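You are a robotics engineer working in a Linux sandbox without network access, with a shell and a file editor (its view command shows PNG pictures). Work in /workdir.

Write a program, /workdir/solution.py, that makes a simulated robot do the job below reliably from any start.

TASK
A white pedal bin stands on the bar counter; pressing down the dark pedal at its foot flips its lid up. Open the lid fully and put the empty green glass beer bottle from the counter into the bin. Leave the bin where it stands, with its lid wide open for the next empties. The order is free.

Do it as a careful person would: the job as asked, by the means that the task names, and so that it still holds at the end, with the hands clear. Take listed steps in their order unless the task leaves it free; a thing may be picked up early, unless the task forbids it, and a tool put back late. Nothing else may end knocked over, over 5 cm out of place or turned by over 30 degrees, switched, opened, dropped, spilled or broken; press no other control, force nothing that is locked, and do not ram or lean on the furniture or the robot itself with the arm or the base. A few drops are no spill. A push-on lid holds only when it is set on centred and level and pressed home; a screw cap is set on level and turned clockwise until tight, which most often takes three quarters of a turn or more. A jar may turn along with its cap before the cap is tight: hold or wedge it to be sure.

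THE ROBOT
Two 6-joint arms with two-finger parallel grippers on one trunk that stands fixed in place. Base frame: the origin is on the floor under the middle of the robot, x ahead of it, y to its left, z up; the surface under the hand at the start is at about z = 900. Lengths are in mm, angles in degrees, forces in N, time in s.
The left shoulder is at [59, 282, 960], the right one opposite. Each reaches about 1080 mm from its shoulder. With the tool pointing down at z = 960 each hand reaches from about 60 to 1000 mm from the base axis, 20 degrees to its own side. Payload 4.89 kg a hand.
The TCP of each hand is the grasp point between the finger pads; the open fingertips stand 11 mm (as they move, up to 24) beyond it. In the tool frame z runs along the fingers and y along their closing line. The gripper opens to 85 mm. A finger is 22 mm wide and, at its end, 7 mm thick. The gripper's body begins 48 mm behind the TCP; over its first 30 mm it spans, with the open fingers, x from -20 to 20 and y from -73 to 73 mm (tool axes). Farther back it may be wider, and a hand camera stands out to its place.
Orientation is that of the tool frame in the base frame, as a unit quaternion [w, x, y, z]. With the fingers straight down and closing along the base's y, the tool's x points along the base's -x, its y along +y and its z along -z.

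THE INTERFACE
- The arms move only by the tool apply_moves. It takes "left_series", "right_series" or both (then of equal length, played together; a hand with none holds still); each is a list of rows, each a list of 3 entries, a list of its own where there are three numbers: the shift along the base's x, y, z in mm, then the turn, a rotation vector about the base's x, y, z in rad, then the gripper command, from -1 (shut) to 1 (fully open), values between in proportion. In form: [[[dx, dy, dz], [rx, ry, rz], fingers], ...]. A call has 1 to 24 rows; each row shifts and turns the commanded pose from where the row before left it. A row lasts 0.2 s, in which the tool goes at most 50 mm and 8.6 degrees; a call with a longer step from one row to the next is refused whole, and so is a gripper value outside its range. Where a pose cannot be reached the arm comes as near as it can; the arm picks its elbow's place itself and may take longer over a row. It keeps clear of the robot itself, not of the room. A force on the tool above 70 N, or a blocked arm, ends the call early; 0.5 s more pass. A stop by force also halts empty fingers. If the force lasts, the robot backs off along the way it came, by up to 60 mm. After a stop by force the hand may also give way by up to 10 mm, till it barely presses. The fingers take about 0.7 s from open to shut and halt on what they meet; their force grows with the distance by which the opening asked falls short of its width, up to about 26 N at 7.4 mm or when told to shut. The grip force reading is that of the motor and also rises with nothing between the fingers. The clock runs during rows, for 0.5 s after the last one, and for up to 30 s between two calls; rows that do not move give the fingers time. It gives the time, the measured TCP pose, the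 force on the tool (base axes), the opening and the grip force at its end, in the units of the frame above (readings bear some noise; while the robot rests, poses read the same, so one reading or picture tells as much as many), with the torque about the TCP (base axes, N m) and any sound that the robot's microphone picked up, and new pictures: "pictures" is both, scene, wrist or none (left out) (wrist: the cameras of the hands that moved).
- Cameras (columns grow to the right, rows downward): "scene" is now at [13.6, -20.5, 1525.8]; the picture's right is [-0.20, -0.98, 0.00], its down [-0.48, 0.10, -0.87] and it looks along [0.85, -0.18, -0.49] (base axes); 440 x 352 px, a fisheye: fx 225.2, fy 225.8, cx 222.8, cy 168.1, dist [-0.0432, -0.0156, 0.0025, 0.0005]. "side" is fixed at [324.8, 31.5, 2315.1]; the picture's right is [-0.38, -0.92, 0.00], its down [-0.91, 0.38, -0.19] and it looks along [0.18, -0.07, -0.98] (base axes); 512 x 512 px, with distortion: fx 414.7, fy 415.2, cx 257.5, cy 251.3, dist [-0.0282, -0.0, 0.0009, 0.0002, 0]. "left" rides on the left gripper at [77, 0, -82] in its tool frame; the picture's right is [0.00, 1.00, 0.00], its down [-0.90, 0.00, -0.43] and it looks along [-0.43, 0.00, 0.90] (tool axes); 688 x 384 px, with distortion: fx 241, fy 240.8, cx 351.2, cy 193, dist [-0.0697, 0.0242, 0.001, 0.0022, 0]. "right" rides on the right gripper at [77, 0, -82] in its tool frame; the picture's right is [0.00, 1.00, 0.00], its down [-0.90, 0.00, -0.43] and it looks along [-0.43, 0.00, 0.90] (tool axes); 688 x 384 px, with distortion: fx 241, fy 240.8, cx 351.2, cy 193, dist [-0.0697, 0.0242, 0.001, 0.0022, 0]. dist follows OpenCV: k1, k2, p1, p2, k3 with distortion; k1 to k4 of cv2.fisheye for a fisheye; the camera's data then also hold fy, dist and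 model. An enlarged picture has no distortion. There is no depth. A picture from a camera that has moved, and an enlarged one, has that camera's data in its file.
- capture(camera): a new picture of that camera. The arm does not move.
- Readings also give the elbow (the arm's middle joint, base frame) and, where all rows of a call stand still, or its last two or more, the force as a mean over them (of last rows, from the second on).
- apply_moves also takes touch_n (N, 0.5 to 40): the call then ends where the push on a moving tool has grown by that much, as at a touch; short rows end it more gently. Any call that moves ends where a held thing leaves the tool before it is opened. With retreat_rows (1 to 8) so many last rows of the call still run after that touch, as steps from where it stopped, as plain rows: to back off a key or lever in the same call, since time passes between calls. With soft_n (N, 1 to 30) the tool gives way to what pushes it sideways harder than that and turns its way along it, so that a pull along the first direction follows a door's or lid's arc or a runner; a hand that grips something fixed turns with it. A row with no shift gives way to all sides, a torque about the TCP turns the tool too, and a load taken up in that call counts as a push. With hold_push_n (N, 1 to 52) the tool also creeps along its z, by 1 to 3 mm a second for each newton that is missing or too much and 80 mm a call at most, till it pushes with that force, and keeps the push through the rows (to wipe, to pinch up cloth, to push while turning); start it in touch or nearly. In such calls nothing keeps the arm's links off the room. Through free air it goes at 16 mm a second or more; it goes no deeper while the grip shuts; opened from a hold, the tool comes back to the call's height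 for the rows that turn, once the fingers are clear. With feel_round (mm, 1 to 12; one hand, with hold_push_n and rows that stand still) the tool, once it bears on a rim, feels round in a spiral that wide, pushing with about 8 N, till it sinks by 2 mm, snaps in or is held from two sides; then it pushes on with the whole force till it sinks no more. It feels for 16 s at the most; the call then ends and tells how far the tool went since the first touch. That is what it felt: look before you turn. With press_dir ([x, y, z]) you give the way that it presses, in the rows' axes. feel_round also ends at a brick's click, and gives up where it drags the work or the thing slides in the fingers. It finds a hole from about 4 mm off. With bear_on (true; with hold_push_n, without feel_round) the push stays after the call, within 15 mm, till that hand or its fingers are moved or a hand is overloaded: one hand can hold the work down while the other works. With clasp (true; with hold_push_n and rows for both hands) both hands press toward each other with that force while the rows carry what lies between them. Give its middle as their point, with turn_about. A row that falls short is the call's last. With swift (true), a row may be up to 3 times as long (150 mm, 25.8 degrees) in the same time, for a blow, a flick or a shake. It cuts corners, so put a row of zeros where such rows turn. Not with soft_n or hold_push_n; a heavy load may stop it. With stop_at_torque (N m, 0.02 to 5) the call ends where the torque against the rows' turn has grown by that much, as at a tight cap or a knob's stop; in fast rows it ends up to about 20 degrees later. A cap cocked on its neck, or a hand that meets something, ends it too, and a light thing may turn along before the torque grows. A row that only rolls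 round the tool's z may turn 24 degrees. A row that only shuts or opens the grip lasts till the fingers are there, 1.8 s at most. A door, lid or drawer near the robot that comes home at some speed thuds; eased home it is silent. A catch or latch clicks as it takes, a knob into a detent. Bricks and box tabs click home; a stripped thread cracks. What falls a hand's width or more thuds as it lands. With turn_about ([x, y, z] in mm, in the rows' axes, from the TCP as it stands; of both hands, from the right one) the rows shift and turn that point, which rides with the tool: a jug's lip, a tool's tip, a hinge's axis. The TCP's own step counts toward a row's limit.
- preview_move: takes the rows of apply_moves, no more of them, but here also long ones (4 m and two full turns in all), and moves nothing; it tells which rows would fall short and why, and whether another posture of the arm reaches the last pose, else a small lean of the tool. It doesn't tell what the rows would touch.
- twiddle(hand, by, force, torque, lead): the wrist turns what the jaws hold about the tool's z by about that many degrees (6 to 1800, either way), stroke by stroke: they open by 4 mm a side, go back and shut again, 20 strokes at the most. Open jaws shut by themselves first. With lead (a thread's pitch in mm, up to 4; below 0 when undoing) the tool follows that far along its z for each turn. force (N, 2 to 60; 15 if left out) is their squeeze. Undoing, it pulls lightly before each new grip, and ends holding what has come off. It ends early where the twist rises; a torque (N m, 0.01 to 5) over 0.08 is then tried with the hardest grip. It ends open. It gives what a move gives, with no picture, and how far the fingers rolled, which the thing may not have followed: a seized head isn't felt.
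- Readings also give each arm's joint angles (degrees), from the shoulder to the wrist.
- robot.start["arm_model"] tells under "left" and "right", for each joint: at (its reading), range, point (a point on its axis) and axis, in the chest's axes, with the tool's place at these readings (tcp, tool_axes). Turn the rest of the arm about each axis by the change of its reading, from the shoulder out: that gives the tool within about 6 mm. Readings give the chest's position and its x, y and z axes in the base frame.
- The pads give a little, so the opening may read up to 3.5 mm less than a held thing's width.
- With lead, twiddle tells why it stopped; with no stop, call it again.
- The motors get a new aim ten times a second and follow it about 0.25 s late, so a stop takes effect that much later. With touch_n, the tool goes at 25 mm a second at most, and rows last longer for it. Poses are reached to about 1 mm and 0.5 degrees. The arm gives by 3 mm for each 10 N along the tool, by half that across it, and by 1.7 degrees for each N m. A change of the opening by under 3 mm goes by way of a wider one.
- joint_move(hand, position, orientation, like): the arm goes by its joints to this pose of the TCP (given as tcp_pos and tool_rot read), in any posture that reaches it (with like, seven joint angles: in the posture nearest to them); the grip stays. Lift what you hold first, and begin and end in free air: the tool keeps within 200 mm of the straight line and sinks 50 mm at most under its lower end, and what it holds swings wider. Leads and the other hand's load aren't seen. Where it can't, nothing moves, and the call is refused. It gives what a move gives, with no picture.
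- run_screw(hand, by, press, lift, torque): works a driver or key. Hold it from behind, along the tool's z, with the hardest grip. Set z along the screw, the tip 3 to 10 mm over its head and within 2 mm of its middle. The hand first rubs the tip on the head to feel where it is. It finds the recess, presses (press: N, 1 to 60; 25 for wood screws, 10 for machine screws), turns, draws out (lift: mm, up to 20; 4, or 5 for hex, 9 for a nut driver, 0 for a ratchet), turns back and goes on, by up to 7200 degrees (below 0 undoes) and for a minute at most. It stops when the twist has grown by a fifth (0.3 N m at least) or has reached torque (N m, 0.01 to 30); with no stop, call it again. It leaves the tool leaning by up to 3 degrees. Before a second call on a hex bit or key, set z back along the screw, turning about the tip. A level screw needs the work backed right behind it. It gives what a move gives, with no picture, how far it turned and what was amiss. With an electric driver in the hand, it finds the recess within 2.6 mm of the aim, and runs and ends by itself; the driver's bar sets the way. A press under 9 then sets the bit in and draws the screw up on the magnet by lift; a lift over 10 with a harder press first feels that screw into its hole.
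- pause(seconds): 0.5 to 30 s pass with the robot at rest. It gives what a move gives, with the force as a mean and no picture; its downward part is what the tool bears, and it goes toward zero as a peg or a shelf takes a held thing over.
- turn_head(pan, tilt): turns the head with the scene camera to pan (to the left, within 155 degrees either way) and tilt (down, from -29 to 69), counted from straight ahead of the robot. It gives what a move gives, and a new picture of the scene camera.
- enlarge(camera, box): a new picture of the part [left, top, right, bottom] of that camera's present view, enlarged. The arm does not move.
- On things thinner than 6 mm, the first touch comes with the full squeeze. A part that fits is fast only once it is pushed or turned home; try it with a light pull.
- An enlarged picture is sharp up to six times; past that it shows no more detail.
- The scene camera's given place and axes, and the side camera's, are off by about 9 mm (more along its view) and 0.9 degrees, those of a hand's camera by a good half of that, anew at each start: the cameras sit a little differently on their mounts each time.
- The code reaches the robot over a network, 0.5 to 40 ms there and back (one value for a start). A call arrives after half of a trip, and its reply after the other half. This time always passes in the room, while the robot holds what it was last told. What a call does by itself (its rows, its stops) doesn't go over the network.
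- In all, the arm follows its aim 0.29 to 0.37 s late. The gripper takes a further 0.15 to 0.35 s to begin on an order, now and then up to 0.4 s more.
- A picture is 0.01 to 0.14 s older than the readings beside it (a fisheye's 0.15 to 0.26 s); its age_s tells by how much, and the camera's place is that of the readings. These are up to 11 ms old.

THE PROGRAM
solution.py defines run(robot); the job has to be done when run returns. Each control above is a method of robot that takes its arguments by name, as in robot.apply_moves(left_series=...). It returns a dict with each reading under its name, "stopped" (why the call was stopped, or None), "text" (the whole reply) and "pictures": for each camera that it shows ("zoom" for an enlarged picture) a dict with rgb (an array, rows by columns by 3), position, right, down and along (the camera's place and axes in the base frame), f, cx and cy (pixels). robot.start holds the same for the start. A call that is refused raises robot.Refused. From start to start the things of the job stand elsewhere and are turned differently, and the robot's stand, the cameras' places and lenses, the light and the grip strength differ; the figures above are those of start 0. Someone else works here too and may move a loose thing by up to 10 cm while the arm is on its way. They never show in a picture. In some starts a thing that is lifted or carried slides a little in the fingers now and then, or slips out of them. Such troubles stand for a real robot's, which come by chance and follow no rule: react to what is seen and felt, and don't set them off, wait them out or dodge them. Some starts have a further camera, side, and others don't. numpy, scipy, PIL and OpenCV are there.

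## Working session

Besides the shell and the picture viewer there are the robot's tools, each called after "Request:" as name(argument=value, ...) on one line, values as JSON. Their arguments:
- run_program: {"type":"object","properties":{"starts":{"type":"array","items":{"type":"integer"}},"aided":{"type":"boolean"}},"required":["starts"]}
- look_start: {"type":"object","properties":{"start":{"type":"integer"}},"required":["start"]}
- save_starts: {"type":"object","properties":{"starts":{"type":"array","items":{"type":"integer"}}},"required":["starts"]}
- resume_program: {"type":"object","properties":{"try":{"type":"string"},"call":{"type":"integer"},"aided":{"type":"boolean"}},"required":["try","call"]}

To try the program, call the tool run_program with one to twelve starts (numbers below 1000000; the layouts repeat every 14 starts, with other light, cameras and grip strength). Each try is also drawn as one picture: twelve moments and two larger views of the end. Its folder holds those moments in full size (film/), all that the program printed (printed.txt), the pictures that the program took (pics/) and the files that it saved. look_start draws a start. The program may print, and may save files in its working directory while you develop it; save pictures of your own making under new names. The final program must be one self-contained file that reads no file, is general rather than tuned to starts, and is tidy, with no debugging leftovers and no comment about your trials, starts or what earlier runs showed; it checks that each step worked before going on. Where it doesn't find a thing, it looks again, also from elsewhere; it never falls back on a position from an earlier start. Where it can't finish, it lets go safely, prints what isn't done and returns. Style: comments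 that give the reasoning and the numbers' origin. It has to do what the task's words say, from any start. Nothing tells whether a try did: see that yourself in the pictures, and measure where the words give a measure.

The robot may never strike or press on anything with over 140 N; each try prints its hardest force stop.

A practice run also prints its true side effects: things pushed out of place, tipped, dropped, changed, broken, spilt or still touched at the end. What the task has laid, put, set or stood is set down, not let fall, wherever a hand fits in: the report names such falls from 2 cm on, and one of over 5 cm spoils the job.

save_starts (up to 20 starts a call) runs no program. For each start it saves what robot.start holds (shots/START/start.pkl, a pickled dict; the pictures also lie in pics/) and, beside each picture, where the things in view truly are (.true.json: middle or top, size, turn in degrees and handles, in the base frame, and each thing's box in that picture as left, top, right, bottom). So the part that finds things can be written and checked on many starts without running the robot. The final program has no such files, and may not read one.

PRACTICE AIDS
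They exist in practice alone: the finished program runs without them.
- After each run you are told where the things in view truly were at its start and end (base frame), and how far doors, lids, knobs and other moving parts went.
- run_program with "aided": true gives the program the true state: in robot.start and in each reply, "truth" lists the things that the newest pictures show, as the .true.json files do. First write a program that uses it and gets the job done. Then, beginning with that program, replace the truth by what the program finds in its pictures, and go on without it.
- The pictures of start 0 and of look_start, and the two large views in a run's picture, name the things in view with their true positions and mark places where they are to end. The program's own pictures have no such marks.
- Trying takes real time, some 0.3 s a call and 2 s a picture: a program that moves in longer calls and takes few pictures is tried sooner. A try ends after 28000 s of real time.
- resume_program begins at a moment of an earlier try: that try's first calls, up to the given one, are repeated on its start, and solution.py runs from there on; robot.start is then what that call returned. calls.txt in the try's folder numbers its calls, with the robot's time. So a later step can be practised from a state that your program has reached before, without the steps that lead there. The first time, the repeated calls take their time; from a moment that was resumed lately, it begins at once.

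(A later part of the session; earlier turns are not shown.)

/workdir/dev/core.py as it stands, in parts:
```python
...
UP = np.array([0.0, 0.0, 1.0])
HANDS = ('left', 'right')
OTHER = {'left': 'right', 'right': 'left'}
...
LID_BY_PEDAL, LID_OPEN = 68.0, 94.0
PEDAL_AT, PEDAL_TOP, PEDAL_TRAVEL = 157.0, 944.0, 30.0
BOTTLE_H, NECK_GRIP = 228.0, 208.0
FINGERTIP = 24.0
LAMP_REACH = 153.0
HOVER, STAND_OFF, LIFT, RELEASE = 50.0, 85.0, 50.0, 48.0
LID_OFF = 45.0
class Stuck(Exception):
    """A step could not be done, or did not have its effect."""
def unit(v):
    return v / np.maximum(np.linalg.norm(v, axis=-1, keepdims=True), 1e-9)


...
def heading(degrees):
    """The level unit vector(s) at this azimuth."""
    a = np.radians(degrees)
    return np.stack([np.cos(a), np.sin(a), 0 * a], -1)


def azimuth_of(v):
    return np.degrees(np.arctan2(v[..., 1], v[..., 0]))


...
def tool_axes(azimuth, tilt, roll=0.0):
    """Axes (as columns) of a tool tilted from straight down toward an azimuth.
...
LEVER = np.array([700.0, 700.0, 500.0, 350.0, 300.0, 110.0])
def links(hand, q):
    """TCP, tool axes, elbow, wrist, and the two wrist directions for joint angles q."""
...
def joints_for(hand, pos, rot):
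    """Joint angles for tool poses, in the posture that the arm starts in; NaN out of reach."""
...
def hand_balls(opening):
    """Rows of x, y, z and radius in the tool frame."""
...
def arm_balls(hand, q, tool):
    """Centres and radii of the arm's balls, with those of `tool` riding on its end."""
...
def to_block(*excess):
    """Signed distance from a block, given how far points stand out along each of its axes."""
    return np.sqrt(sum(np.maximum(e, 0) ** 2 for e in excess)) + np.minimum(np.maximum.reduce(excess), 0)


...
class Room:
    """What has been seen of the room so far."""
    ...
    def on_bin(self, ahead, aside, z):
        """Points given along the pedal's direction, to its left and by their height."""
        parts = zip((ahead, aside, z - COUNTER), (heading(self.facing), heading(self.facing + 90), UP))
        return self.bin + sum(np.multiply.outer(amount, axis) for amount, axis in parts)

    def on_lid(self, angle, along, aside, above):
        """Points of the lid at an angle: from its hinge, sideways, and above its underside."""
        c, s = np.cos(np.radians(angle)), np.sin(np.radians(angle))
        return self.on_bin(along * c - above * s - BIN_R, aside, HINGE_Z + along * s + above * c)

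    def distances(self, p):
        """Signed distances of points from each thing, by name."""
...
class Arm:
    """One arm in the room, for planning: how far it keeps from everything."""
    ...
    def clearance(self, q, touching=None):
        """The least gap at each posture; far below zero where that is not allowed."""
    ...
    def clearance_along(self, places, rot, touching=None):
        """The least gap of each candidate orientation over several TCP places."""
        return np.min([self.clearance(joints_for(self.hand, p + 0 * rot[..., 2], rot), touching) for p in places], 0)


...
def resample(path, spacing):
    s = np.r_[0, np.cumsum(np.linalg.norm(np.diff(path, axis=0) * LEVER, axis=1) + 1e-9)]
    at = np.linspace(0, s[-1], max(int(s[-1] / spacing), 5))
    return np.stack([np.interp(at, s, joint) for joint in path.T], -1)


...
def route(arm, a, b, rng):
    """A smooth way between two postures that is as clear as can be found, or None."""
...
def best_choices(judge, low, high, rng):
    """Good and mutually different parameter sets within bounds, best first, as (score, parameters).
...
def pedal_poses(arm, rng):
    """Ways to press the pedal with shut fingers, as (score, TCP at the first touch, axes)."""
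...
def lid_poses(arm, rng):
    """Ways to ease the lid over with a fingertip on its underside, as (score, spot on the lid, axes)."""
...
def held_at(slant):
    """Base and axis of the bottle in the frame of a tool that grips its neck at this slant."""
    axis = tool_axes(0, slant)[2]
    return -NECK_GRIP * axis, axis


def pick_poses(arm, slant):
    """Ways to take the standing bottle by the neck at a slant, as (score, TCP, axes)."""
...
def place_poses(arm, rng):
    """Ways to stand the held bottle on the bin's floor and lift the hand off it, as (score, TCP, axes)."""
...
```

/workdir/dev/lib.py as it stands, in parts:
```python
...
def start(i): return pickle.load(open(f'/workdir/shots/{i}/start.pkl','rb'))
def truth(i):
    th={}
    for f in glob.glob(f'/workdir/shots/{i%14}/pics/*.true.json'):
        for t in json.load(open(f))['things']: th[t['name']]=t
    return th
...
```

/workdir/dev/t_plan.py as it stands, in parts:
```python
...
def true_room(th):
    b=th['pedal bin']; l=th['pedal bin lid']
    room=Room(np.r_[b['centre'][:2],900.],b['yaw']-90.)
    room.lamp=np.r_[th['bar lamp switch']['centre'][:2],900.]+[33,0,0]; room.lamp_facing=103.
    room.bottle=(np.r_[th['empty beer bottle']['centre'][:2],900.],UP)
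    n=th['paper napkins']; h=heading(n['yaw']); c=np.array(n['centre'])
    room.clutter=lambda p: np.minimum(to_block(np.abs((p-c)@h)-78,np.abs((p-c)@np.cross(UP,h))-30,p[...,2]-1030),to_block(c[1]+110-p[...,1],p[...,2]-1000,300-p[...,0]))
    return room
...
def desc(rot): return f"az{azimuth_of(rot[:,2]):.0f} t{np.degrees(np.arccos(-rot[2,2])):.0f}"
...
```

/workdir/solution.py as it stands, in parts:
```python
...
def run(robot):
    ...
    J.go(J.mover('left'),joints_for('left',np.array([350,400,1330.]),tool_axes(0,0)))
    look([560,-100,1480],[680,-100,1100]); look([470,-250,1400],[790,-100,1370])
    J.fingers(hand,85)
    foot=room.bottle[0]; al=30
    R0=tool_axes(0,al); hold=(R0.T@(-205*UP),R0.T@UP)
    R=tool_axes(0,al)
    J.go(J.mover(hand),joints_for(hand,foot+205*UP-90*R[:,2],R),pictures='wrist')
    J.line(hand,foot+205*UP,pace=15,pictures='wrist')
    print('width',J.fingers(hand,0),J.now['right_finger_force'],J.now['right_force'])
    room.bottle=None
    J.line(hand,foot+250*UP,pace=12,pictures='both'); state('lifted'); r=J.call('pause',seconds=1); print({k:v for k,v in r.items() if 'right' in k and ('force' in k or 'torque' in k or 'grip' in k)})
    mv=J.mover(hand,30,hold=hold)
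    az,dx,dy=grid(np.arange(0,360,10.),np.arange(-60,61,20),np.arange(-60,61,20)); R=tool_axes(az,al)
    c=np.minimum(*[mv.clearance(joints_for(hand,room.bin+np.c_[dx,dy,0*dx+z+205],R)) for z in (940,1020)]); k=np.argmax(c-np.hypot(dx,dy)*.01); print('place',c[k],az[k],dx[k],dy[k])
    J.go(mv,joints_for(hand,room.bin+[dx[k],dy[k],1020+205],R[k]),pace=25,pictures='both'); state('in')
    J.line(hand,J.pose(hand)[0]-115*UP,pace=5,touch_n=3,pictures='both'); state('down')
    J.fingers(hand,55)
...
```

View /workdir/dev/m.png

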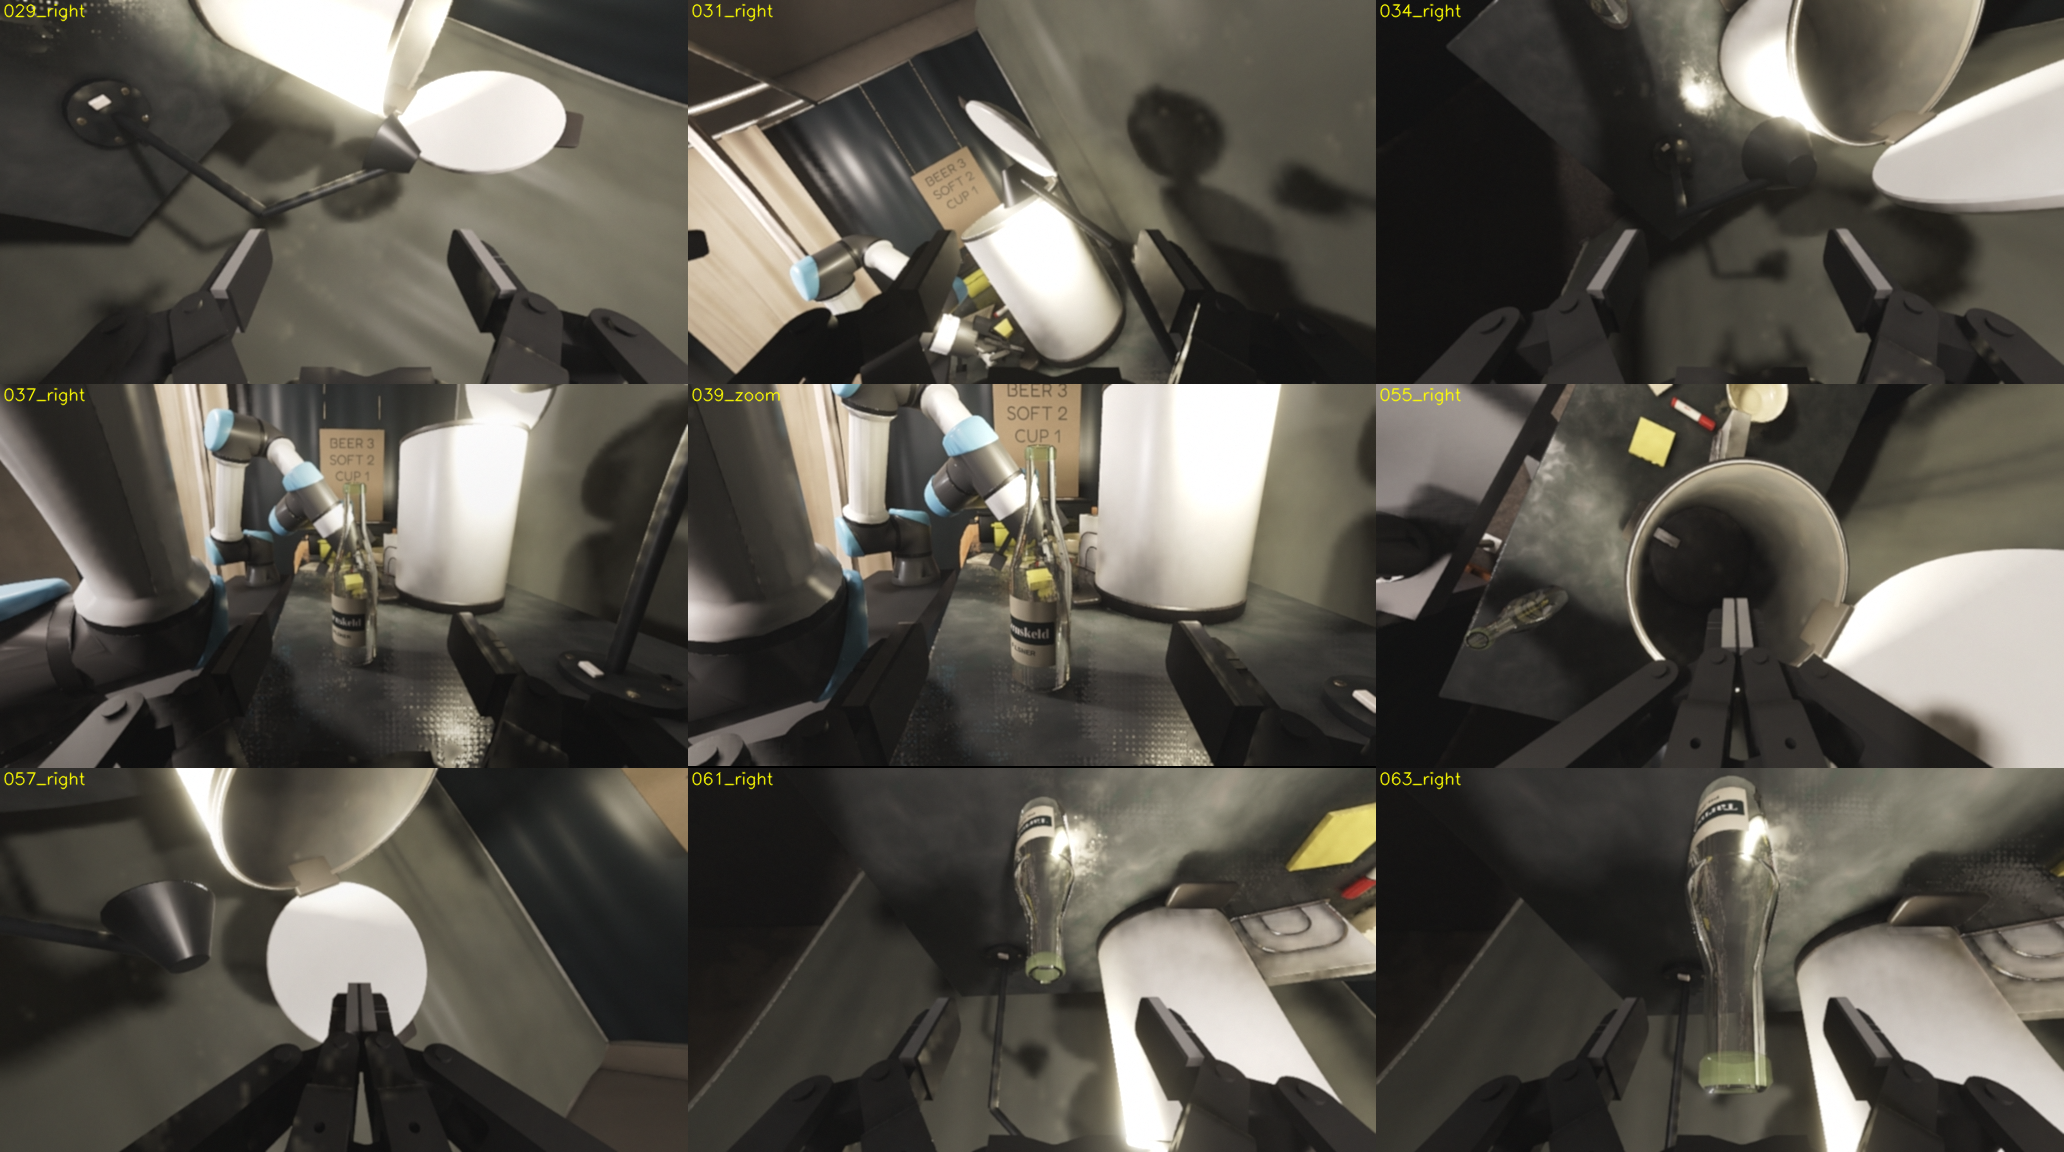

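```bash
cd /workdir/dev; python3 -c "
from lib import *
s=start(0)
for j in s['arm_model']['left']['joints'] if 'joints' in s['arm_model']['left'] else s['arm_model']['left'].items(): print(j)
print(cv2.__version__, hasattr(cv2,'SIFT_create'))
print({k:(v if k!='rgb' else v.shape) for k,v in s['pictures']['left'].items()})
"; cat ../runs/007_start7/calls.txt | cut -c1-200 | tail -12; cat ../runs/007_start7/pics/030_zoom.json
```

```text
('at', [0.51, -3.81, 0.0, 80.92, 77.11, 89.98, 0.51])
('range', [[-170.0, 170.0], [-95.0, 112.0], [0.0, 0.0], [2.0, 164.0], [-66.0, 273.0], [-170.0, 170.0], [-175.0, 175.0]])
('point', [[60.0, 420.0, 0.0], [58.8, 282.0, 0.0], [58.8, 282.0, 0.0], [31.7, 413.2, 424.1], [413.8, 409.8, 511.5], [412.7, 282.9, 511.5], [512.7, 281.9, 411.5]])
('axis', [[0.0, 0.0, -1.0], [0.0089, 1.0, 0.0], [0.0, 0.0, 0.0], [0.0089, 1.0, 0.0], [-0.0089, -1.0, 0.0], [1.0, -0.0089, 0.0], [0.0, 0.0003, 1.0]])
('slides', [False, False, False, False, False, False, False])
('tcp', [512.7, 281.9, 269.5])
('tool_axes', [[-1.0, 0.0, 0.0], [0.0, 1.0, -0.0003], [0.0, -0.0003, -1.0]])
4.12.0 True
{'position': array([ 436.4,  282.4, 1310.8]), 'right': array([-1.2e-03,  1.0e+00, -6.0e-04]), 'down': array([0.9028, 0.0014, 0.4301]), 'along': array([ 4.301e-01,  1.000e-04, -9.028e-01]), 'f': 241.0, 'cx': 351.2, 'cy': 193.0, 'fy': 240.8, 'dist': array([-0.0697,  0.0242,  0.001 ,  0.0022,  0.    ]), 'model': 'radial', 'age_s': 0.101, 'rgb': (384, 688, 3)}
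48 108.5 s apply_moves
49 110.9 s apply_moves
50 113.5 s apply_moves
51 115.3 s apply_moves
52 116.9 s pause
53 123.3 s apply_moves
54 127.6 s apply_moves
55 131.0 s apply_moves
56 133.7 s apply_moves
57 135.8 s apply_moves
58 138.0 s apply_moves
59 142.4 s apply_moves
{"position": [439.5, -448.9, 1330.2], "right": [-0.0524, 0.5202, 0.8525], "down": [0.4185, -0.7636, 0.4916], "along": [0.9067, 0.3826, -0.1777], "f": 452.5, "cx": 348.3, "cy": 192.5, "age_s": 0.048}
```

```bash
cd /workdir/dev; cat > parts/60_body.py <<'EOF'


# ---------------------------------------------------------------- moving

class Body:
    """The robot's controls in terms of tool poses, and its latest readings."""

    def __init__(self, robot):
        self.robot, self.now = robot, robot.start
        self.room, self.rng = Room(), np.random.default_rng(0)
        self.opening = dict.fromkeys(HANDS, 85.0)   # as commanded
        self.held = dict.fromkeys(HANDS)            # the bottle's base and axis in the tool frame
        self.trail = dict.fromkeys(HANDS)           # the way that each hand came last

    def call(self, control, **args):
        reply = getattr(self.robot, control)(**args)
        if 'left_tcp_pos' in reply:
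            self.now = reply
        return reply

    def pose(self, hand):
        w, x, y, z = self.now[hand + '_tool_rot']
        return np.array(self.now[hand + '_tcp_pos'], float), Rotation.from_quat([x, y, z, w]).as_matrix()

    def joints(self, hand):
        return np.radians(np.delete(self.now[hand + '_joint angles'], 2))

    def width(self, hand):
        return self.now[hand + '_grip_width']

    def lift_on(self, hand):
        """The upward force on the tool, as a mean over a second."""
        return self.call('pause', seconds=1.0)[hand + '_mean force'][2]

    def arm(self, hand, **changes):
        """This arm for the planner, with the other one standing where it is."""
        other = OTHER[hand]
        balls = arm_balls(other, self.joints(other), hand_balls(self.width(other)))
        return replace(Arm(hand, self.room, balls, self.width(hand), self.held[hand]), **changes)

    def fingers(self, hand, opening):
        self.opening[hand] = opening
        self.call('apply_moves', **{hand + '_series': [[[0, 0, 0], [0, 0, 0], opening / 42.5 - 1]] * 6})

    def trace(self, hand, pos, rot, pace, touch_n=None):
        """Follow tool poses at `pace` mm a row; tells whether a touch of `touch_n` ended that early."""
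        # A row's limits are 50 mm and 8.6 degrees, which makes a radian worth 330 mm.
        turns = Rotation.from_matrix(rot[1:] @ np.swapaxes(rot[:-1], 1, 2)).magnitude()
        s = np.r_[0, np.cumsum(np.maximum(np.linalg.norm(np.diff(pos, axis=0), axis=1), 330 * turns) + 1e-6)]
        slerp = Slerp(s, Rotation.from_matrix(rot))
        cuts = np.linspace(0, s[-1], int(s[-1] / pace / 22) + 2)
        options = {'touch_n': touch_n} if touch_n else {}
        for a, b in zip(cuts, cuts[1:]):
            # Each call starts and ends softly, so that the bottle is not jerked.
            steps = np.r_[0.3, 0.7, np.ones(max(int((b - a) / pace) - 1, 0)), 0.7, 0.3]
            at = np.minimum(a + (b - a) * np.cumsum(steps) / steps.sum(), s[-1])
            here, axes = self.pose(hand)
            p = np.vstack([here, np.stack([np.interp(at, s, c) for c in pos.T], -1)])
            r = Rotation.concatenate([Rotation.from_matrix(axes), slerp(at)])
            rows = [[shift.tolist(), turn.tolist(), self.opening[hand] / 42.5 - 1]
                    for shift, turn in zip(np.diff(p, axis=0), (r[1:] * r[:-1].inv()).as_rotvec())]
            stopped = self.call('apply_moves', **{hand + '_series': rows}, **options)['stopped']
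            reached = np.argmin(np.linalg.norm(p - self.pose(hand)[0], axis=1))
            self.trail[hand] = p[:reached + 1], r.as_matrix()[:reached + 1]
            if self.held[hand] is not None and self.width(hand) < 15:
                self.held[hand] = None
                raise Stuck('the bottle has slipped out of the fingers')
            if stopped and touch_n and 'as much as was asked' in stopped:
                return True
            # Under the pedal's load the arm gives by up to 10 mm.
            if stopped or np.linalg.norm(self.pose(hand)[0] - p[-1]) > 15:
                raise Stuck(f'the {hand} hand did not get through: {stopped}')
        return False

    def slide(self, hand, goal, pace, touch_n=None):
        """Go straight to a place without turning; tells whether the tool touched something."""
        pos, rot = self.pose(hand)
        return self.trace(hand, np.array([pos, goal]), np.array([rot, rot]), pace, touch_n)

    def shift(self, hand, by, pace, touch_n=None):
        return self.slide(hand, self.pose(hand)[0] + by, pace, touch_n)

    def go(self, hand, pos, rot):
        """Reach a tool pose around all that is known, feeling the way wherever it is narrow."""
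        arm, start, goal = self.arm(hand), self.joints(hand), joints_for(hand, pos, rot)
        if np.linalg.norm((goal - start) * LEVER) < 15:
            return
        path = route(arm, start, goal, self.rng)
        if path is None:
            raise Stuck(f'there is no clear way for the {hand} hand')
        path = resample(path, 6)
        narrow = np.convolve(arm.clearance(path) < 20, np.ones(11))[5:len(path) + 5] > 0
        cuts = np.r_[0, np.flatnonzero(np.diff(narrow)) + 1, len(path)]
        for a, b in zip(cuts, cuts[1:]):
            way = links(hand, path[max(a - 1, 0):b])[:2]
            # The bin slides at 7 N, so 4 N stops the hand before it shoves it.
            pace, touch_n = (8, 4) if narrow[a] else (40 if arm.held is None else 25, None)
            if len(way[0]) > 1 and self.trace(hand, *way, pace, touch_n):
                raise Stuck(f'the {hand} hand met something on its way')
EOF
cat > parts/70_job.py <<'EOF'


# ---------------------------------------------------------------- the job

# Where the hands look from: TCP, azimuth and tilt. They are well over the shut lid and all round the
# counter's middle. The last two are also where the hands wait, clear of the lid's swing.
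LOOKOUTS = [('left', (620, 220, 1450), -90, 25), ('right', (330, -170, 1400), 0, 25),
            ('left', (380, 330, 1400), -55, 42), ('right', (380, -600, 1400), 55, 42)]


class Job(Body):
    def __init__(self, robot):
        super().__init__(robot)
        self.binned = False

    def picture(self, hand):
        return self.call('capture', camera=hand)['pictures'][hand]

    def look_from(self, hand, pos, azimuth, tilt):
        self.go(hand, np.array(pos, float), tool_axes(azimuth, tilt))
        return self.picture(hand)

    def retire(self, hand):
        """Go to this hand's waiting place and look from there."""
        return self.look_from(*[lookout for lookout in LOOKOUTS if lookout[0] == hand][-1])

    def survey(self):
        views = [self.look_from(*lookout) for lookout in LOOKOUTS]
        self.see_room(views)

    # ------------------------------------------------------------ the lid

    def plan_opening(self):
        """Which hand presses the pedal and how, and how the other one reaches the lid."""
        plans = []
        for hand in HANDS:
            for score, tcp, rot in pedal_poses(self.arm(hand, opening=0), self.rng)[:3]:
                pressing = arm_balls(hand, joints_for(hand, tcp - PEDAL_TRAVEL * UP, rot), hand_balls(0))
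                for lid_score, spot, lid_rot in lid_poses(self.arm(OTHER[hand], opening=0, other=pressing), self.rng)[:1]:
                    plans.append((min(score, lid_score), hand, tcp, rot, spot, lid_rot))
                if plans and plans[-1][0] > 20:
                    return plans[-1][1:]
        if not plans:
            raise Stuck('the hands cannot reach the pedal and the lid together')
        return max(plans, key=lambda plan: plan[0])[1:]

    def press_pedal(self, hand, tcp):
        """Feel for the pedal and push it down to its stop."""
        if self.slide(hand, tcp + 10 * UP, 8, touch_n=3) or not self.slide(hand, tcp - 14 * UP, 2, touch_n=3):
            raise Stuck('the pedal is not where it was seen')
        self.room.lid, self.room.pedal_top = (0, 35, LID_BY_PEDAL), PEDAL_TOP - PEDAL_TRAVEL
        self.shift(hand, -(PEDAL_TRAVEL - 4) * UP, 2, touch_n=30)
        # Near the end of its travel the pedal takes 7 N; twice that means it is on its stop.
        for _ in range(8):
            if self.lift_on(hand) > 14:
                break
            self.shift(hand, -2 * UP, 1)
        print('pedal', (self.pose(hand)[0] - tcp).round(), self.now[hand + '_force'])

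    def ease_lid_over(self, hand, spot, rot):
        """Follow the lid's arc with a fingertip from where the pedal leaves it to its stop."""
        def tip_at(angle, above):
            return self.room.on_lid(angle, *spot, above) - FINGERTIP * rot[:, 2]

        start = self.room.lid[0]
        self.go(hand, tip_at(start, -LID_OFF), rot)
        self.check_bin([self.picture(hand)])
        arc = np.vstack([tip_at(start, -LID_OFF), tip_at(np.linspace(start, LID_OPEN + 9, 12), -6)])
        self.room.lid = (start, 81, LID_OPEN)
        # The lid yields to about 1 N until it is on its stop.
        touched = self.trace(hand, arc, np.array([rot] * len(arc)), 3, touch_n=3)
        reached = LID_OPEN + 9 - np.degrees(np.linalg.norm(self.pose(hand)[0] - arc[-1]) / spot[0])
        print('lid', touched, round(reached))
        back = np.vstack([self.pose(hand)[0], tip_at(np.linspace(min(reached, LID_OPEN), start, 6), -12), arc[0]])
        self.trace(hand, back, np.array([rot] * len(back)), 12)
        self.room.lid = (LID_OPEN,)

    def open_lid(self):
        """The pedal lifts the lid to 68 degrees, from where it would fall shut again; so, while one
        hand keeps the pedal down, the other tips the lid on over its dead point to its stop."""
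        presser, tcp, rot, spot, lid_rot = self.plan_opening()
        pusher = OTHER[presser]
        for hand in HANDS:
            self.fingers(hand, 0)
        self.go(presser, tcp + HOVER * UP, rot)
        self.check_bin([self.picture(hand) for hand in HANDS])
        self.press_pedal(presser, tcp)
        self.see_lid([self.picture(pusher)])
        if self.room.lid[0] < LID_BY_PEDAL - 10:
            raise Stuck('the pedal did not lift the lid')
        self.ease_lid_over(pusher, spot, lid_rot)
        self.retire(pusher)
        self.slide(presser, tcp + (HOVER + 5) * UP, 5)
        self.room.pedal_top = PEDAL_TOP
        self.retire(presser)
        for hand in HANDS:
            self.fingers(hand, 85)

    # ------------------------------------------------------------ the bottle

    def plan_pick(self):
        """Which hand takes the bottle and how, so that it can also stand it in the bin."""
        plans = []
        for hand in HANDS:
            for slant in (-40, -30, -15, 0, 15, 30):
                picks = pick_poses(self.arm(hand, opening=85), slant)
                carrying = self.arm(hand, room=replace(self.room, bottle=None), opening=30, held=held_at(slant))
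                places = picks and place_poses(carrying, self.rng)
                if places:
                    plans.append((min(picks[0][0], places[0][0], 30) - 0.02 * abs(slant), carrying, picks, places))
        for _, carrying, picks, places in sorted(plans, key=lambda plan: -plan[0]):
            hand, (_, goal, goal_rot) = carrying.hand, places[0]
            goal = joints_for(hand, goal + 40 * UP, goal_rot)
            # Of the roomy ways to take it, that one is best which has the least turning to do.
            roomy = [(tcp, rot) for score, tcp, rot in picks if score >= min(picks[0][0], 35)]
            tcp, rot = min(roomy, key=lambda pose: np.abs((joints_for(hand, *pose) - goal) * LEVER).sum())
            if route(carrying, joints_for(hand, tcp + LIFT * UP, rot), goal, self.rng) is not None:
                print('pick', hand, round(_), np.degrees(np.arctan2(-carrying.held[1][0], -carrying.held[1][2])).round(), azimuth_of(rot[:, 2]).round())
                return hand, rot
        raise Stuck('neither hand can bring the bottle into the bin')

    def pick(self):
        hand, rot = self.plan_pick()
        for distance in (STAND_OFF, 0):
            neck = self.room.bottle[0] + NECK_GRIP * self.room.bottle[1]
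            if distance:
                self.go(hand, neck - distance * rot[:, 2], rot)
            elif self.slide(hand, neck, 8, touch_n=3):
                raise Stuck('the hand met something on its way to the bottle')
            self.check_bottle([self.picture(hand), self.picture(OTHER[hand])])
        self.fingers(hand, 0)
        if not 22 < self.width(hand) < 34:
            raise Stuck('the fingers did not shut on the neck')
        (base, axis), self.room.bottle = self.room.bottle, None
        tcp, rot = self.pose(hand)
        self.held[hand] = (base - tcp) @ rot * [1, 0, 1], unit(axis @ rot * [1, 0, 1])
        self.shift(hand, LIFT * UP, 8)
        print('weight', self.lift_on(hand), self.width(hand), self.now[hand + '_finger_force'])
        self.see_held(hand, [self.picture(hand), self.picture(OTHER[hand])])

    def put(self, hand):
        places = place_poses(self.arm(hand), self.rng)
        if not places:
            raise Stuck('the hand does not fit into the bin')
        score, tcp, rot = places[0]
        print('place', round(score))
        self.go(hand, tcp + 40 * UP, rot)
        self.see_held(hand, [self.picture(hand), self.picture(OTHER[hand])])
        touched = self.slide(hand, tcp - 15 * UP, 2, touch_n=2.5)
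        print('down', touched, (self.pose(hand)[0] - tcp).round(), self.lift_on(hand))
        if not touched or self.pose(hand)[0][2] > tcp[2] + 15:
            raise Stuck('the bottle did not come to stand on the floor of the bin')
        base = self.pose(hand)[0] + rot @ self.held[hand][0]
        self.held[hand], self.binned = None, True
        self.fingers(hand, RELEASE)
        if self.shift(hand, 40 * UP, 5, touch_n=4):
            raise Stuck('the hand met something on its way out of the bin')
        self.room.bottle = base, UP
        self.picture(hand)
        self.retire(hand)
        self.fingers(hand, 85)
EOF
cat > aid.py <<'EOF'


class Aided(Job):
    th = {}
    def call(self, control, **args):
        reply = super().call(control, **args)
        for t in reply.get('truth', []):
            old = self.th.get(t['name'])
            if old and t['name'] not in ('pedal bin lid', 'pedal') and not any(h is not None for h in self.held.values()) and np.linalg.norm(np.subtract(old['centre'], t['centre'])) > 3:
                print('  MOVED', t['name'], old['centre'], t['centre'], t.get('tilt'), self.now['time_s'])
            self.th[t['name']] = t
        if reply.get('heard'): print('  heard', reply['heard'], self.now['time_s'])
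        return reply
    def picture(self, hand):
        p = super().picture(hand)
        self.log.append(dict(hand=hand, t=self.now['time_s'], pose=self.pose(hand), width=self.width(hand), truth=dict(self.th), held=self.held[hand], other=self.joints(OTHER[hand]), why=sys._getframe(1).f_code.co_name + '/' + sys._getframe(2).f_code.co_name))
        pickle.dump(self.log, open('log.pkl', 'wb'))
        return p
    def true_bottle(self):
        b = self.th['empty beer bottle']
        return np.array(b['centre']) - 114 * UP, UP
    def see_room(self, views):
        th, room = self.th, self.room
        b = th['pedal bin']; room.bin = np.r_[b['centre'][:2], 900.]; room.facing = b['yaw'] - 90.
        room.lamp = np.r_[th['bar lamp switch']['centre'][:2], 900.] + [33, 0, 0]; room.lamp_facing = 103.
        room.bottle = self.true_bottle(); self.see_lid(views)
        n = th['paper napkins']; h = heading(n['yaw']); c = np.array(n['centre'])
        room.clutter = lambda p: np.minimum(to_block(np.abs((p-c)@h)-78, np.abs((p-c)@np.cross(UP,h))-30, p[...,2]-1030), to_block(c[1]+110-p[...,1], p[...,2]-1000, 300-p[...,0]))
    def see_lid(self, views):
        self.room.lid = (self.th['pedal bin lid']['now'],)
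    def check_bin(self, views):
        if np.linalg.norm(self.room.bin[:2] - self.th['pedal bin']['centre'][:2]) > 8: raise Stuck('bin moved')
    def check_bottle(self, views):
        if np.linalg.norm(self.room.bottle[0] - self.true_bottle()[0]) > 8: raise Stuck('bottle moved')
    def see_held(self, hand, views):
        b = self.th['empty beer bottle']; tcp, rot = self.pose(hand)
        base, axis = self.held[hand]
        print('  held: centre off', ((b['centre'] - tcp) @ rot - base - 114 * axis).round(), 'tilt', b['tilt'], 'w', self.width(hand))

import sys, pickle, time
def run(robot):
    job = Aided(robot); job.log = []
    job.th.update({t['name']: t for t in robot.start['truth']})
    for hand in HANDS:
        job.shift(hand, 150 * UP, 30)
    for attempt in range(3):
        try:
            job.survey()
            if job.room.lid[0] < 85:
                job.open_lid()
                job.survey()
            job.pick()
            job.put([h for h in HANDS if job.held[h] is not None][0])
            job.survey()
            b = job.room.bin
            job.look_from('left' if b[0] > 600 else 'right', b + [-40, 40 if b[0] > 600 else -40, 500], -45 if b[0] > 600 else 45, -10)
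            break
        except Stuck as e:
            print('STUCK', e, job.now['time_s'])
            if job.binned or 'moved' not in str(e): break
    print('end', job.now['time_s'], time.process_time())
EOF
cat > build.sh <<'EOF'
#!/bin/bash
cd /workdir/dev
cat parts/[1-7]*.py > core.py
cat core.py $1 > ../solution.py
EOF
chmod +x build.sh; ./build.sh aid.py; python3 -c "
from core import *
from t_plan import true_room, truth
for i in (0,1,11,7):
  room=true_room(truth(i)); room.lid=(0,35,68,94)
  for hand,p,az,t in LOOKOUTS:
    o=[l for l in LOOKOUTS if l[0]!=hand][-1]
    oth=arm_balls(o[0],joints_for(o[0],np.array(o[1],float),tool_axes(*o[2:])),hand_balls(85))
    q=joints_for(hand,np.array(p,float),tool_axes(az,t))
    print(i,hand,np.degrees(q).round(),Arm(hand,room,oth,85).clearance(q[None]).round(),Arm(hand,Room(),oth,85).clearance(q[None]).round())
"
```

```text
0 left [ -4.  nan  nan  nan  65. -95.] [-99.] [-99.]
0 right [ 29. -20.  76.  78. 102.  27.] [80.] [80.]
0 left [ -47.  -28.   76.   37.   49. -106.] [60.] [60.]
0 right [ -75.   -4.   55.   21.   59. -138.] [101.] [54.]
1 left [ -4.  nan  nan  nan  65. -95.] [-99.] [-99.]
1 right [ 29. -20.  76.  78. 102.  27.] [80.] [80.]
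1 left [ -47.  -28.   76.   37.   49. -106.] [60.] [60.]
1 right [ -75.   -4.   55.   21.   59. -138.] [101.] [54.]
11 left [ -4.  nan  nan  nan  65. -95.] [-99.] [-99.]
11 right [ 29. -20.  76.  78. 102.  27.] [80.] [80.]
11 left [ -47.  -28.   76.   37.   49. -106.] [60.] [60.]
11 right [ -75.   -4.   55.   21.   59. -138.] [101.] [54.]
7 left [ -4.  nan  nan  nan  65. -95.] [-99.] [-99.]
7 right [ 29. -20.  76.  78. 102.  27.] [80.] [80.]
7 left [ -47.  -28.   76.   37.   49. -106.] [60.] [60.]
7 right [ -75.   -4.   55.   21.   59. -138.] [101.] [54.]
```

```bash
cd /workdir/dev; cat >> parts/40_plan.py <<'EOF'


def view_poses(arm, target, wish, distance, rng):
    """Ways to see a point along about the direction `wish` from about `distance`, as (score, TCP, axes)."""
    # The camera looks 25.5 degrees off the tool's z; with 10 more, the point is well clear of the fingers.
    mount = Rotation.from_euler('y', 15.5, degrees=True).as_matrix()

    def pose(azimuth, tilt, roll, far):
        sight = tool_axes(azimuth, tilt, roll)
        eye = target - np.asarray(far)[..., None] * sight[..., 2]
        return eye - sight @ mount @ CAMERA_AT, sight @ mount, eye

    def judge(*choice):
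        tcp, rot, eye = pose(*choice)
        found = arm.room.distances(target + np.linspace(0.15, 0.9, 9)[:, None, None] * (eye - target))
        hidden = np.maximum(25 - np.minimum(found['bin'], found['lid']).min(0), 0)
        off = np.degrees(np.arccos(np.clip(unit(target - eye) @ unit(wish), -1, 1)))
        return (np.minimum(arm.clearance_along([tcp], rot), 40) - hidden - 0.2 * off
                - 0.03 * np.abs(choice[3] - distance) - 0.02 * np.abs(choice[2]))

    found = best_choices(judge, (-180, 0, -180, 0.8 * distance), (180, 85, 180, 1.6 * distance), rng)
    return [(score, *pose(*choice)[:2]) for score, choice in found if score > 10]
EOF
python3 - <<'EOF'
import re
p='/workdir/dev/parts/10_const.py'; s=open(p).read()
s=s.replace("FINGERTIP = 24.0\n","FINGERTIP = 24.0\nCAMERA_AT = np.array([77.0, 0.0, -82.0])\n"); open(p,'w').write(s)
p='/workdir/dev/parts/70_job.py'; s=open(p).read()
s=s.replace("('left', (620, 220, 1450), -90, 25)","('left', (600, 220, 1400), -70, 30)")
s=s.replace('''    def survey(self):
        views = [self.look_from(*lookout) for lookout in LOOKOUTS]
        self.see_room(views)
''','''    def look_at(self, target, wish, distance, hands=HANDS):
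        """A picture of a point, by whichever hand gets the best sight of it; that hand then retires."""
        poses = [(*pose, hand) for hand in hands for pose in view_poses(self.arm(hand), target, wish, distance, self.rng)[:1]]
        if not poses:
            return []
        score, tcp, rot, hand = max(poses, key=lambda pose: pose[0])
        print('look', hand, round(score))
        self.go(hand, tcp, rot)
        return [self.picture(hand), self.retire(hand)]

    def survey(self):
        views = [self.look_from(*lookout) for lookout in LOOKOUTS]
        self.see_room(views)
''')
open(p,'w').write(s)
p='/workdir/dev/aid.py'; s=open(p).read()
s=s.replace('''                job.open_lid()
                job.survey()
''','''                job.look_at(job.room.on_bin(165, 0, PEDAL_TOP), -heading(job.room.facing) - 1.3 * UP, 400)
                job.open_lid()
                job.survey()
            job.look_at(job.room.bottle[0] + 120 * UP, heading(0) - 0.8 * UP, 350)
''')
s=s.replace('''            job.survey()
            b = job.room.bin
            job.look_from('left' if b[0] > 600 else 'right', b + [-40, 40 if b[0] > 600 else -40, 500], -45 if b[0] > 600 else 45, -10)
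''','''            job.look_at(job.room.bin + 228 * UP, -UP, 280)
''')
s=s.replace('''    for attempt in range(3):''','''    for lookout in LOOKOUTS[2:]: job.look_from(*lookout)
    job.call('turn_head', pan=-14, tilt=42); job.call('enlarge', camera='scene', box=[110, 30, 340, 260])
    for attempt in range(3):''')
open(p,'w').write(s)
EOF
./build.sh aid.py; python3 -c "
from core import *
from t_plan import true_room, truth, desc
rng=np.random.default_rng(0)
for i in (0,1,11,7):
  room=true_room(truth(i)); room.lid=(94,)
  for hand,p,az,t in LOOKOUTS[:2]:
    o=[l for l in LOOKOUTS if l[0]!=hand][-1]
    oth=arm_balls(o[0],joints_for(o[0],np.array(o[1],float),tool_axes(*o[2:])),hand_balls(85))
    q=joints_for(hand,np.array(p,float),tool_axes(az,t))
    print(i,hand,np.degrees(q).round(),Arm(hand,room,oth,85).clearance(q[None]).round(),Arm(hand,Room(),oth,85).clearance(q[None]).round())
    for tg,w,d in ((room.on_bin(165,0,944),-heading(room.facing)-1.3*UP,400),(room.bottle[0]+120*UP,heading(0)-.8*UP,350),(room.bin+228*UP,-UP,280)):
      v=view_poses(Arm(hand,room,oth,85),tg,w,d,rng); print('    ',v and (round(v[0][0]),v[0][1].round(),desc(v[0][2])))
"
```

```text
0 left [ -6.   8.  49.  65.  61. -74.] [113.] [89.]
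     (30, array([ 865.,   83., 1208.]), 'az-68 t30')
     (36, array([  97.,  100., 1205.]), 'az-32 t43')
     (35, array([ 696.,  -12., 1327.]), 'az-64 t23')
0 right [ 29. -20.  76.  78. 102.  27.] [80.] [80.]
     (29, array([ 876., -227., 1200.]), 'az74 t31')
     (36, array([ 120.,  -89., 1203.]), 'az39 t42')
     (36, array([ 715., -140., 1326.]), 'az76 t17')
1 left [ -6.   8.  49.  65.  61. -74.] [113.] [89.]
     (40, array([ 780.,  147., 1218.]), 'az-80 t23')
     (36, array([ 139.,   55., 1189.]), 'az-32 t49')
     (33, array([ 729.,  -98., 1309.]), 'az-42 t29')
1 right [ 29. -20.  76.  78. 102.  27.] [80.] [80.]
     (35, array([ 692.,  101., 1207.]), 'az-32 t29')
     (37, array([ 138., -101., 1201.]), 'az27 t43')
     (40, array([ 751., -153., 1309.]), 'az-12 t16')
11 left [ -6.   8.  49.  65.  61. -74.] [113.] [89.]
     (39, array([ 470.,  190., 1207.]), 'az-76 t23')
     (37, array([ 399., -242., 1204.]), 'az-32 t45')
     (40, array([ 495.,  -90., 1307.]), 'az-18 t16')
11 right [ 29. -20.  76.  78. 102.  27.] [80.] [80.]
     (39, array([ 455.,  163., 1226.]), 'az-60 t18')
     (40, array([ 410., -325., 1216.]), 'az-1 t36')
     (40, array([ 493., -112., 1308.]), 'az7 t16')
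7 left [ -6.   8.  49.  65.  61. -74.] [113.] [89.]
     (40, array([ 352.,  -96., 1212.]), 'az-2 t22')
     (36, array([ 248., -232., 1190.]), 'az-36 t49')
     (40, array([ 638.,  -52., 1308.]), 'az-66 t16')
7 right [ 29. -20.  76.  78. 102.  27.] [80.] [80.]
     (40, array([ 348.,  -98., 1218.]), 'az-1 t22')
     (39, array([ 256., -311., 1213.]), 'az-12 t38')
     (40, array([ 619., -134., 1308.]), 'az41 t16')
```

Request:
run_program(starts=[2,5], aided=true)

```text
start 2: the program crashed; ended at 7 s after 3 calls; force stops 0; side effects: none; picture: runs/008_start2/film.png
truly, at the start (base frame, mm): pedal bin lid middle [750.0, -100.0, 1263.0], turned to -0.0 degrees (shut 0.0, open 94.0); empty beer bottle middle [431.0, -414.0, 1014.0], turned -37.0 degrees; pedal bin middle [751.0, -100.0, 1072.0], turned -90.0 degrees; paper cup middle [572.0, 352.0, 933.0], turned -90.0 degrees; yellow token tin lid middle [467.0, 479.0, 969.0], turned to -0.0 degrees (shut 0.0, open 95.0); olive money case lid middle [628.0, 471.0, 979.0], turned to -0.0 degrees (shut 0.0, open 95.0); order pad middle [442.0, 227.0, 904.0], turned -110.0 degrees; cream bowl middle [668.0, 276.0, 928.0], turned -90.0 degrees; marker pen middle [578.0, 166.0, 909.0], turned 5.0 degrees; pedal middle [601.0, -100.0, 939.0], turned to -0.0 degrees (shut 0.0, open 6.0); bar lamp switch middle [640.0, -421.0, 919.0], turned to 10.0 degrees (shut -10.0, open 10.0); paper napkins middle [688.0, 100.0, 966.0], turned -70.0 degrees; yellow token tin middle [468.0, 479.0, 930.0], turned -86.0 degrees; olive money case middle [629.0, 471.0, 935.0], turned -86.0 degrees; sticky notes middle [534.0, 64.0, 905.0], turned -80.0 degrees; napkin holder middle [688.0, 100.0, 947.0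], turned -70.0 degrees
truly, at the end (base frame, mm): pedal bin lid middle [750.0, -100.0, 1263.0], turned to -0.0 degrees (shut 0.0, open 94.0); empty beer bottle middle [431.0, -414.0, 1014.0], turned -37.0 degrees; pedal bin middle [751.0, -100.0, 1072.0], turned -90.0 degrees
truly, parts that move: pedal bin lid turns from 0 (shut) to 94 (open) degrees: -0 at the start, -0 to -0 on the way, -0 at the end; yellow token tin lid turns from 0 (shut) to 95 (open) degrees: -0 at the start, -0 to -0 on the way, -0 at the end; olive money case lid turns from 0 (shut) to 95 (open) degrees: -0 at the start, -0 to -0 on the way, -0 at the end; pedal turns from 0 (shut) to 6 (open) degrees: -0 at the start, -0 to -0 on the way, -0 at the end; bar lamp switch turns from -10 (shut) to 10 (open) degrees: 10 at the start, 10 to 10 on the way, 10 at the end
Traceback (most recent call last):
  File "solution.py", line 806, in run
    for lookout in LOOKOUTS[2:]: job.look_from(*lookout)
                                 ~~~~~~~~~~~~~^^^^^^^^^^
  File "solution.py", line 609, in look_from
    self.go(hand, np.array(pos, float), tool_axes(azimuth, tilt))
    ~~~~~~~^^^^^^^^^^^^^^^^^^^^^^^^^^^^^^^^^^^^^^^^^^^^^^^^^^^^^^
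  File "solution.py", line 588, in go
    if len(way[0]) > 1 and self.trace(hand, *way, pace, touch_n):
                           ~~~~~~~~~~^^^^^^^^^^^^^^^^^^^^^^^^^^^
  File "solution.py", line 562, in trace
    raise Stuck(f'the {hand} hand did not get through: {stopped}')
<run_path>.Stuck: the left hand did not get through: stopped in row 11 (left hand): the arm was blocked; the commanded pose is now the measured one

start 5: the program crashed; ended at 12 s after 5 calls; force stops 0; side effects: none; picture: runs/008_start5/film.png
truly, at the start (base frame, mm): pedal bin lid middle [702.0, -82.0, 1263.0], turned to -0.0 degrees (shut 0.0, open 94.0); empty beer bottle middle [424.0, -122.0, 1014.0], turned 151.0 degrees; pedal bin middle [701.0, -82.0, 1072.0], turned 93.0 degrees; paper cup middle [571.0, 402.0, 933.0], turned -90.0 degrees; order pad middle [441.0, 277.0, 904.0], turned -110.0 degrees; marker pen middle [578.0, 216.0, 909.0], turned 5.0 degrees; cream bowl middle [668.0, 326.0, 928.0], turned -90.0 degrees; paper napkins middle [696.0, 155.0, 966.0], turned -70.0 degrees; yellow token tin lid middle [466.0, 529.0, 969.0], turned to -0.0 degrees (shut 0.0, open 95.0); olive money case lid middle [627.0, 521.0, 979.0], turned to -0.0 degrees (shut 0.0, open 95.0); sticky notes middle [533.0, 114.0, 905.0], turned -80.0 degrees; bar lamp switch middle [690.0, -371.0, 919.0], turned to 10.0 degrees (shut -10.0, open 10.0); napkin holder middle [696.0, 155.0, 947.0], turned -70.0 degrees; yellow token tin middle [467.0, 529.0, 930.0], turned -86.0 degrees; olive money case middle [628.0, 521.0, 935.0], turned -86.0 degrees
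truly, at the end (base frame, mm): pedal bin lid middle [702.0, -82.0, 1263.0], turned to -0.0 degrees (shut 0.0, open 94.0); empty beer bottle middle [424.0, -122.0, 1014.0], turned 151.0 degrees; pedal bin middle [701.0, -82.0, 1072.0], turned 93.0 degrees
truly, parts that move: pedal bin lid turns from 0 (shut) to 94 (open) degrees: -0 at the start, -0 to -0 on the way, -0 at the end; yellow token tin lid turns from 0 (shut) to 95 (open) degrees: -0 at the start, -0 to -0 on the way, -0 at the end; olive money case lid turns from 0 (shut) to 95 (open) degrees: -0 at the start, -0 to -0 on the way, -0 at the end; bar lamp switch turns from -10 (shut) to 10 (open) degrees: 10 at the start, 10 to 10 on the way, 10 at the end
Traceback (most recent call last):
  File "solution.py", line 806, in run
    for lookout in LOOKOUTS[2:]: job.look_from(*lookout)
                                 ~~~~~~~~~~~~~^^^^^^^^^^
  File "solution.py", line 609, in look_from
    self.go(hand, np.array(pos, float), tool_axes(azimuth, tilt))
    ~~~~~~~^^^^^^^^^^^^^^^^^^^^^^^^^^^^^^^^^^^^^^^^^^^^^^^^^^^^^^
  File "solution.py", line 588, in go
    if len(way[0]) > 1 and self.trace(hand, *way, pace, touch_n):
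                           ~~~~~~~~~~^^^^^^^^^^^^^^^^^^^^^^^^^^^
  File "solution.py", line 562, in trace
    raise Stuck(f'the {hand} hand did not get through: {stopped}')
<run_path>.Stuck: the right hand did not get through: stopped in row 13 (right hand): the arm was blocked (forearm on something outside); the commanded pose is now the measured one
```

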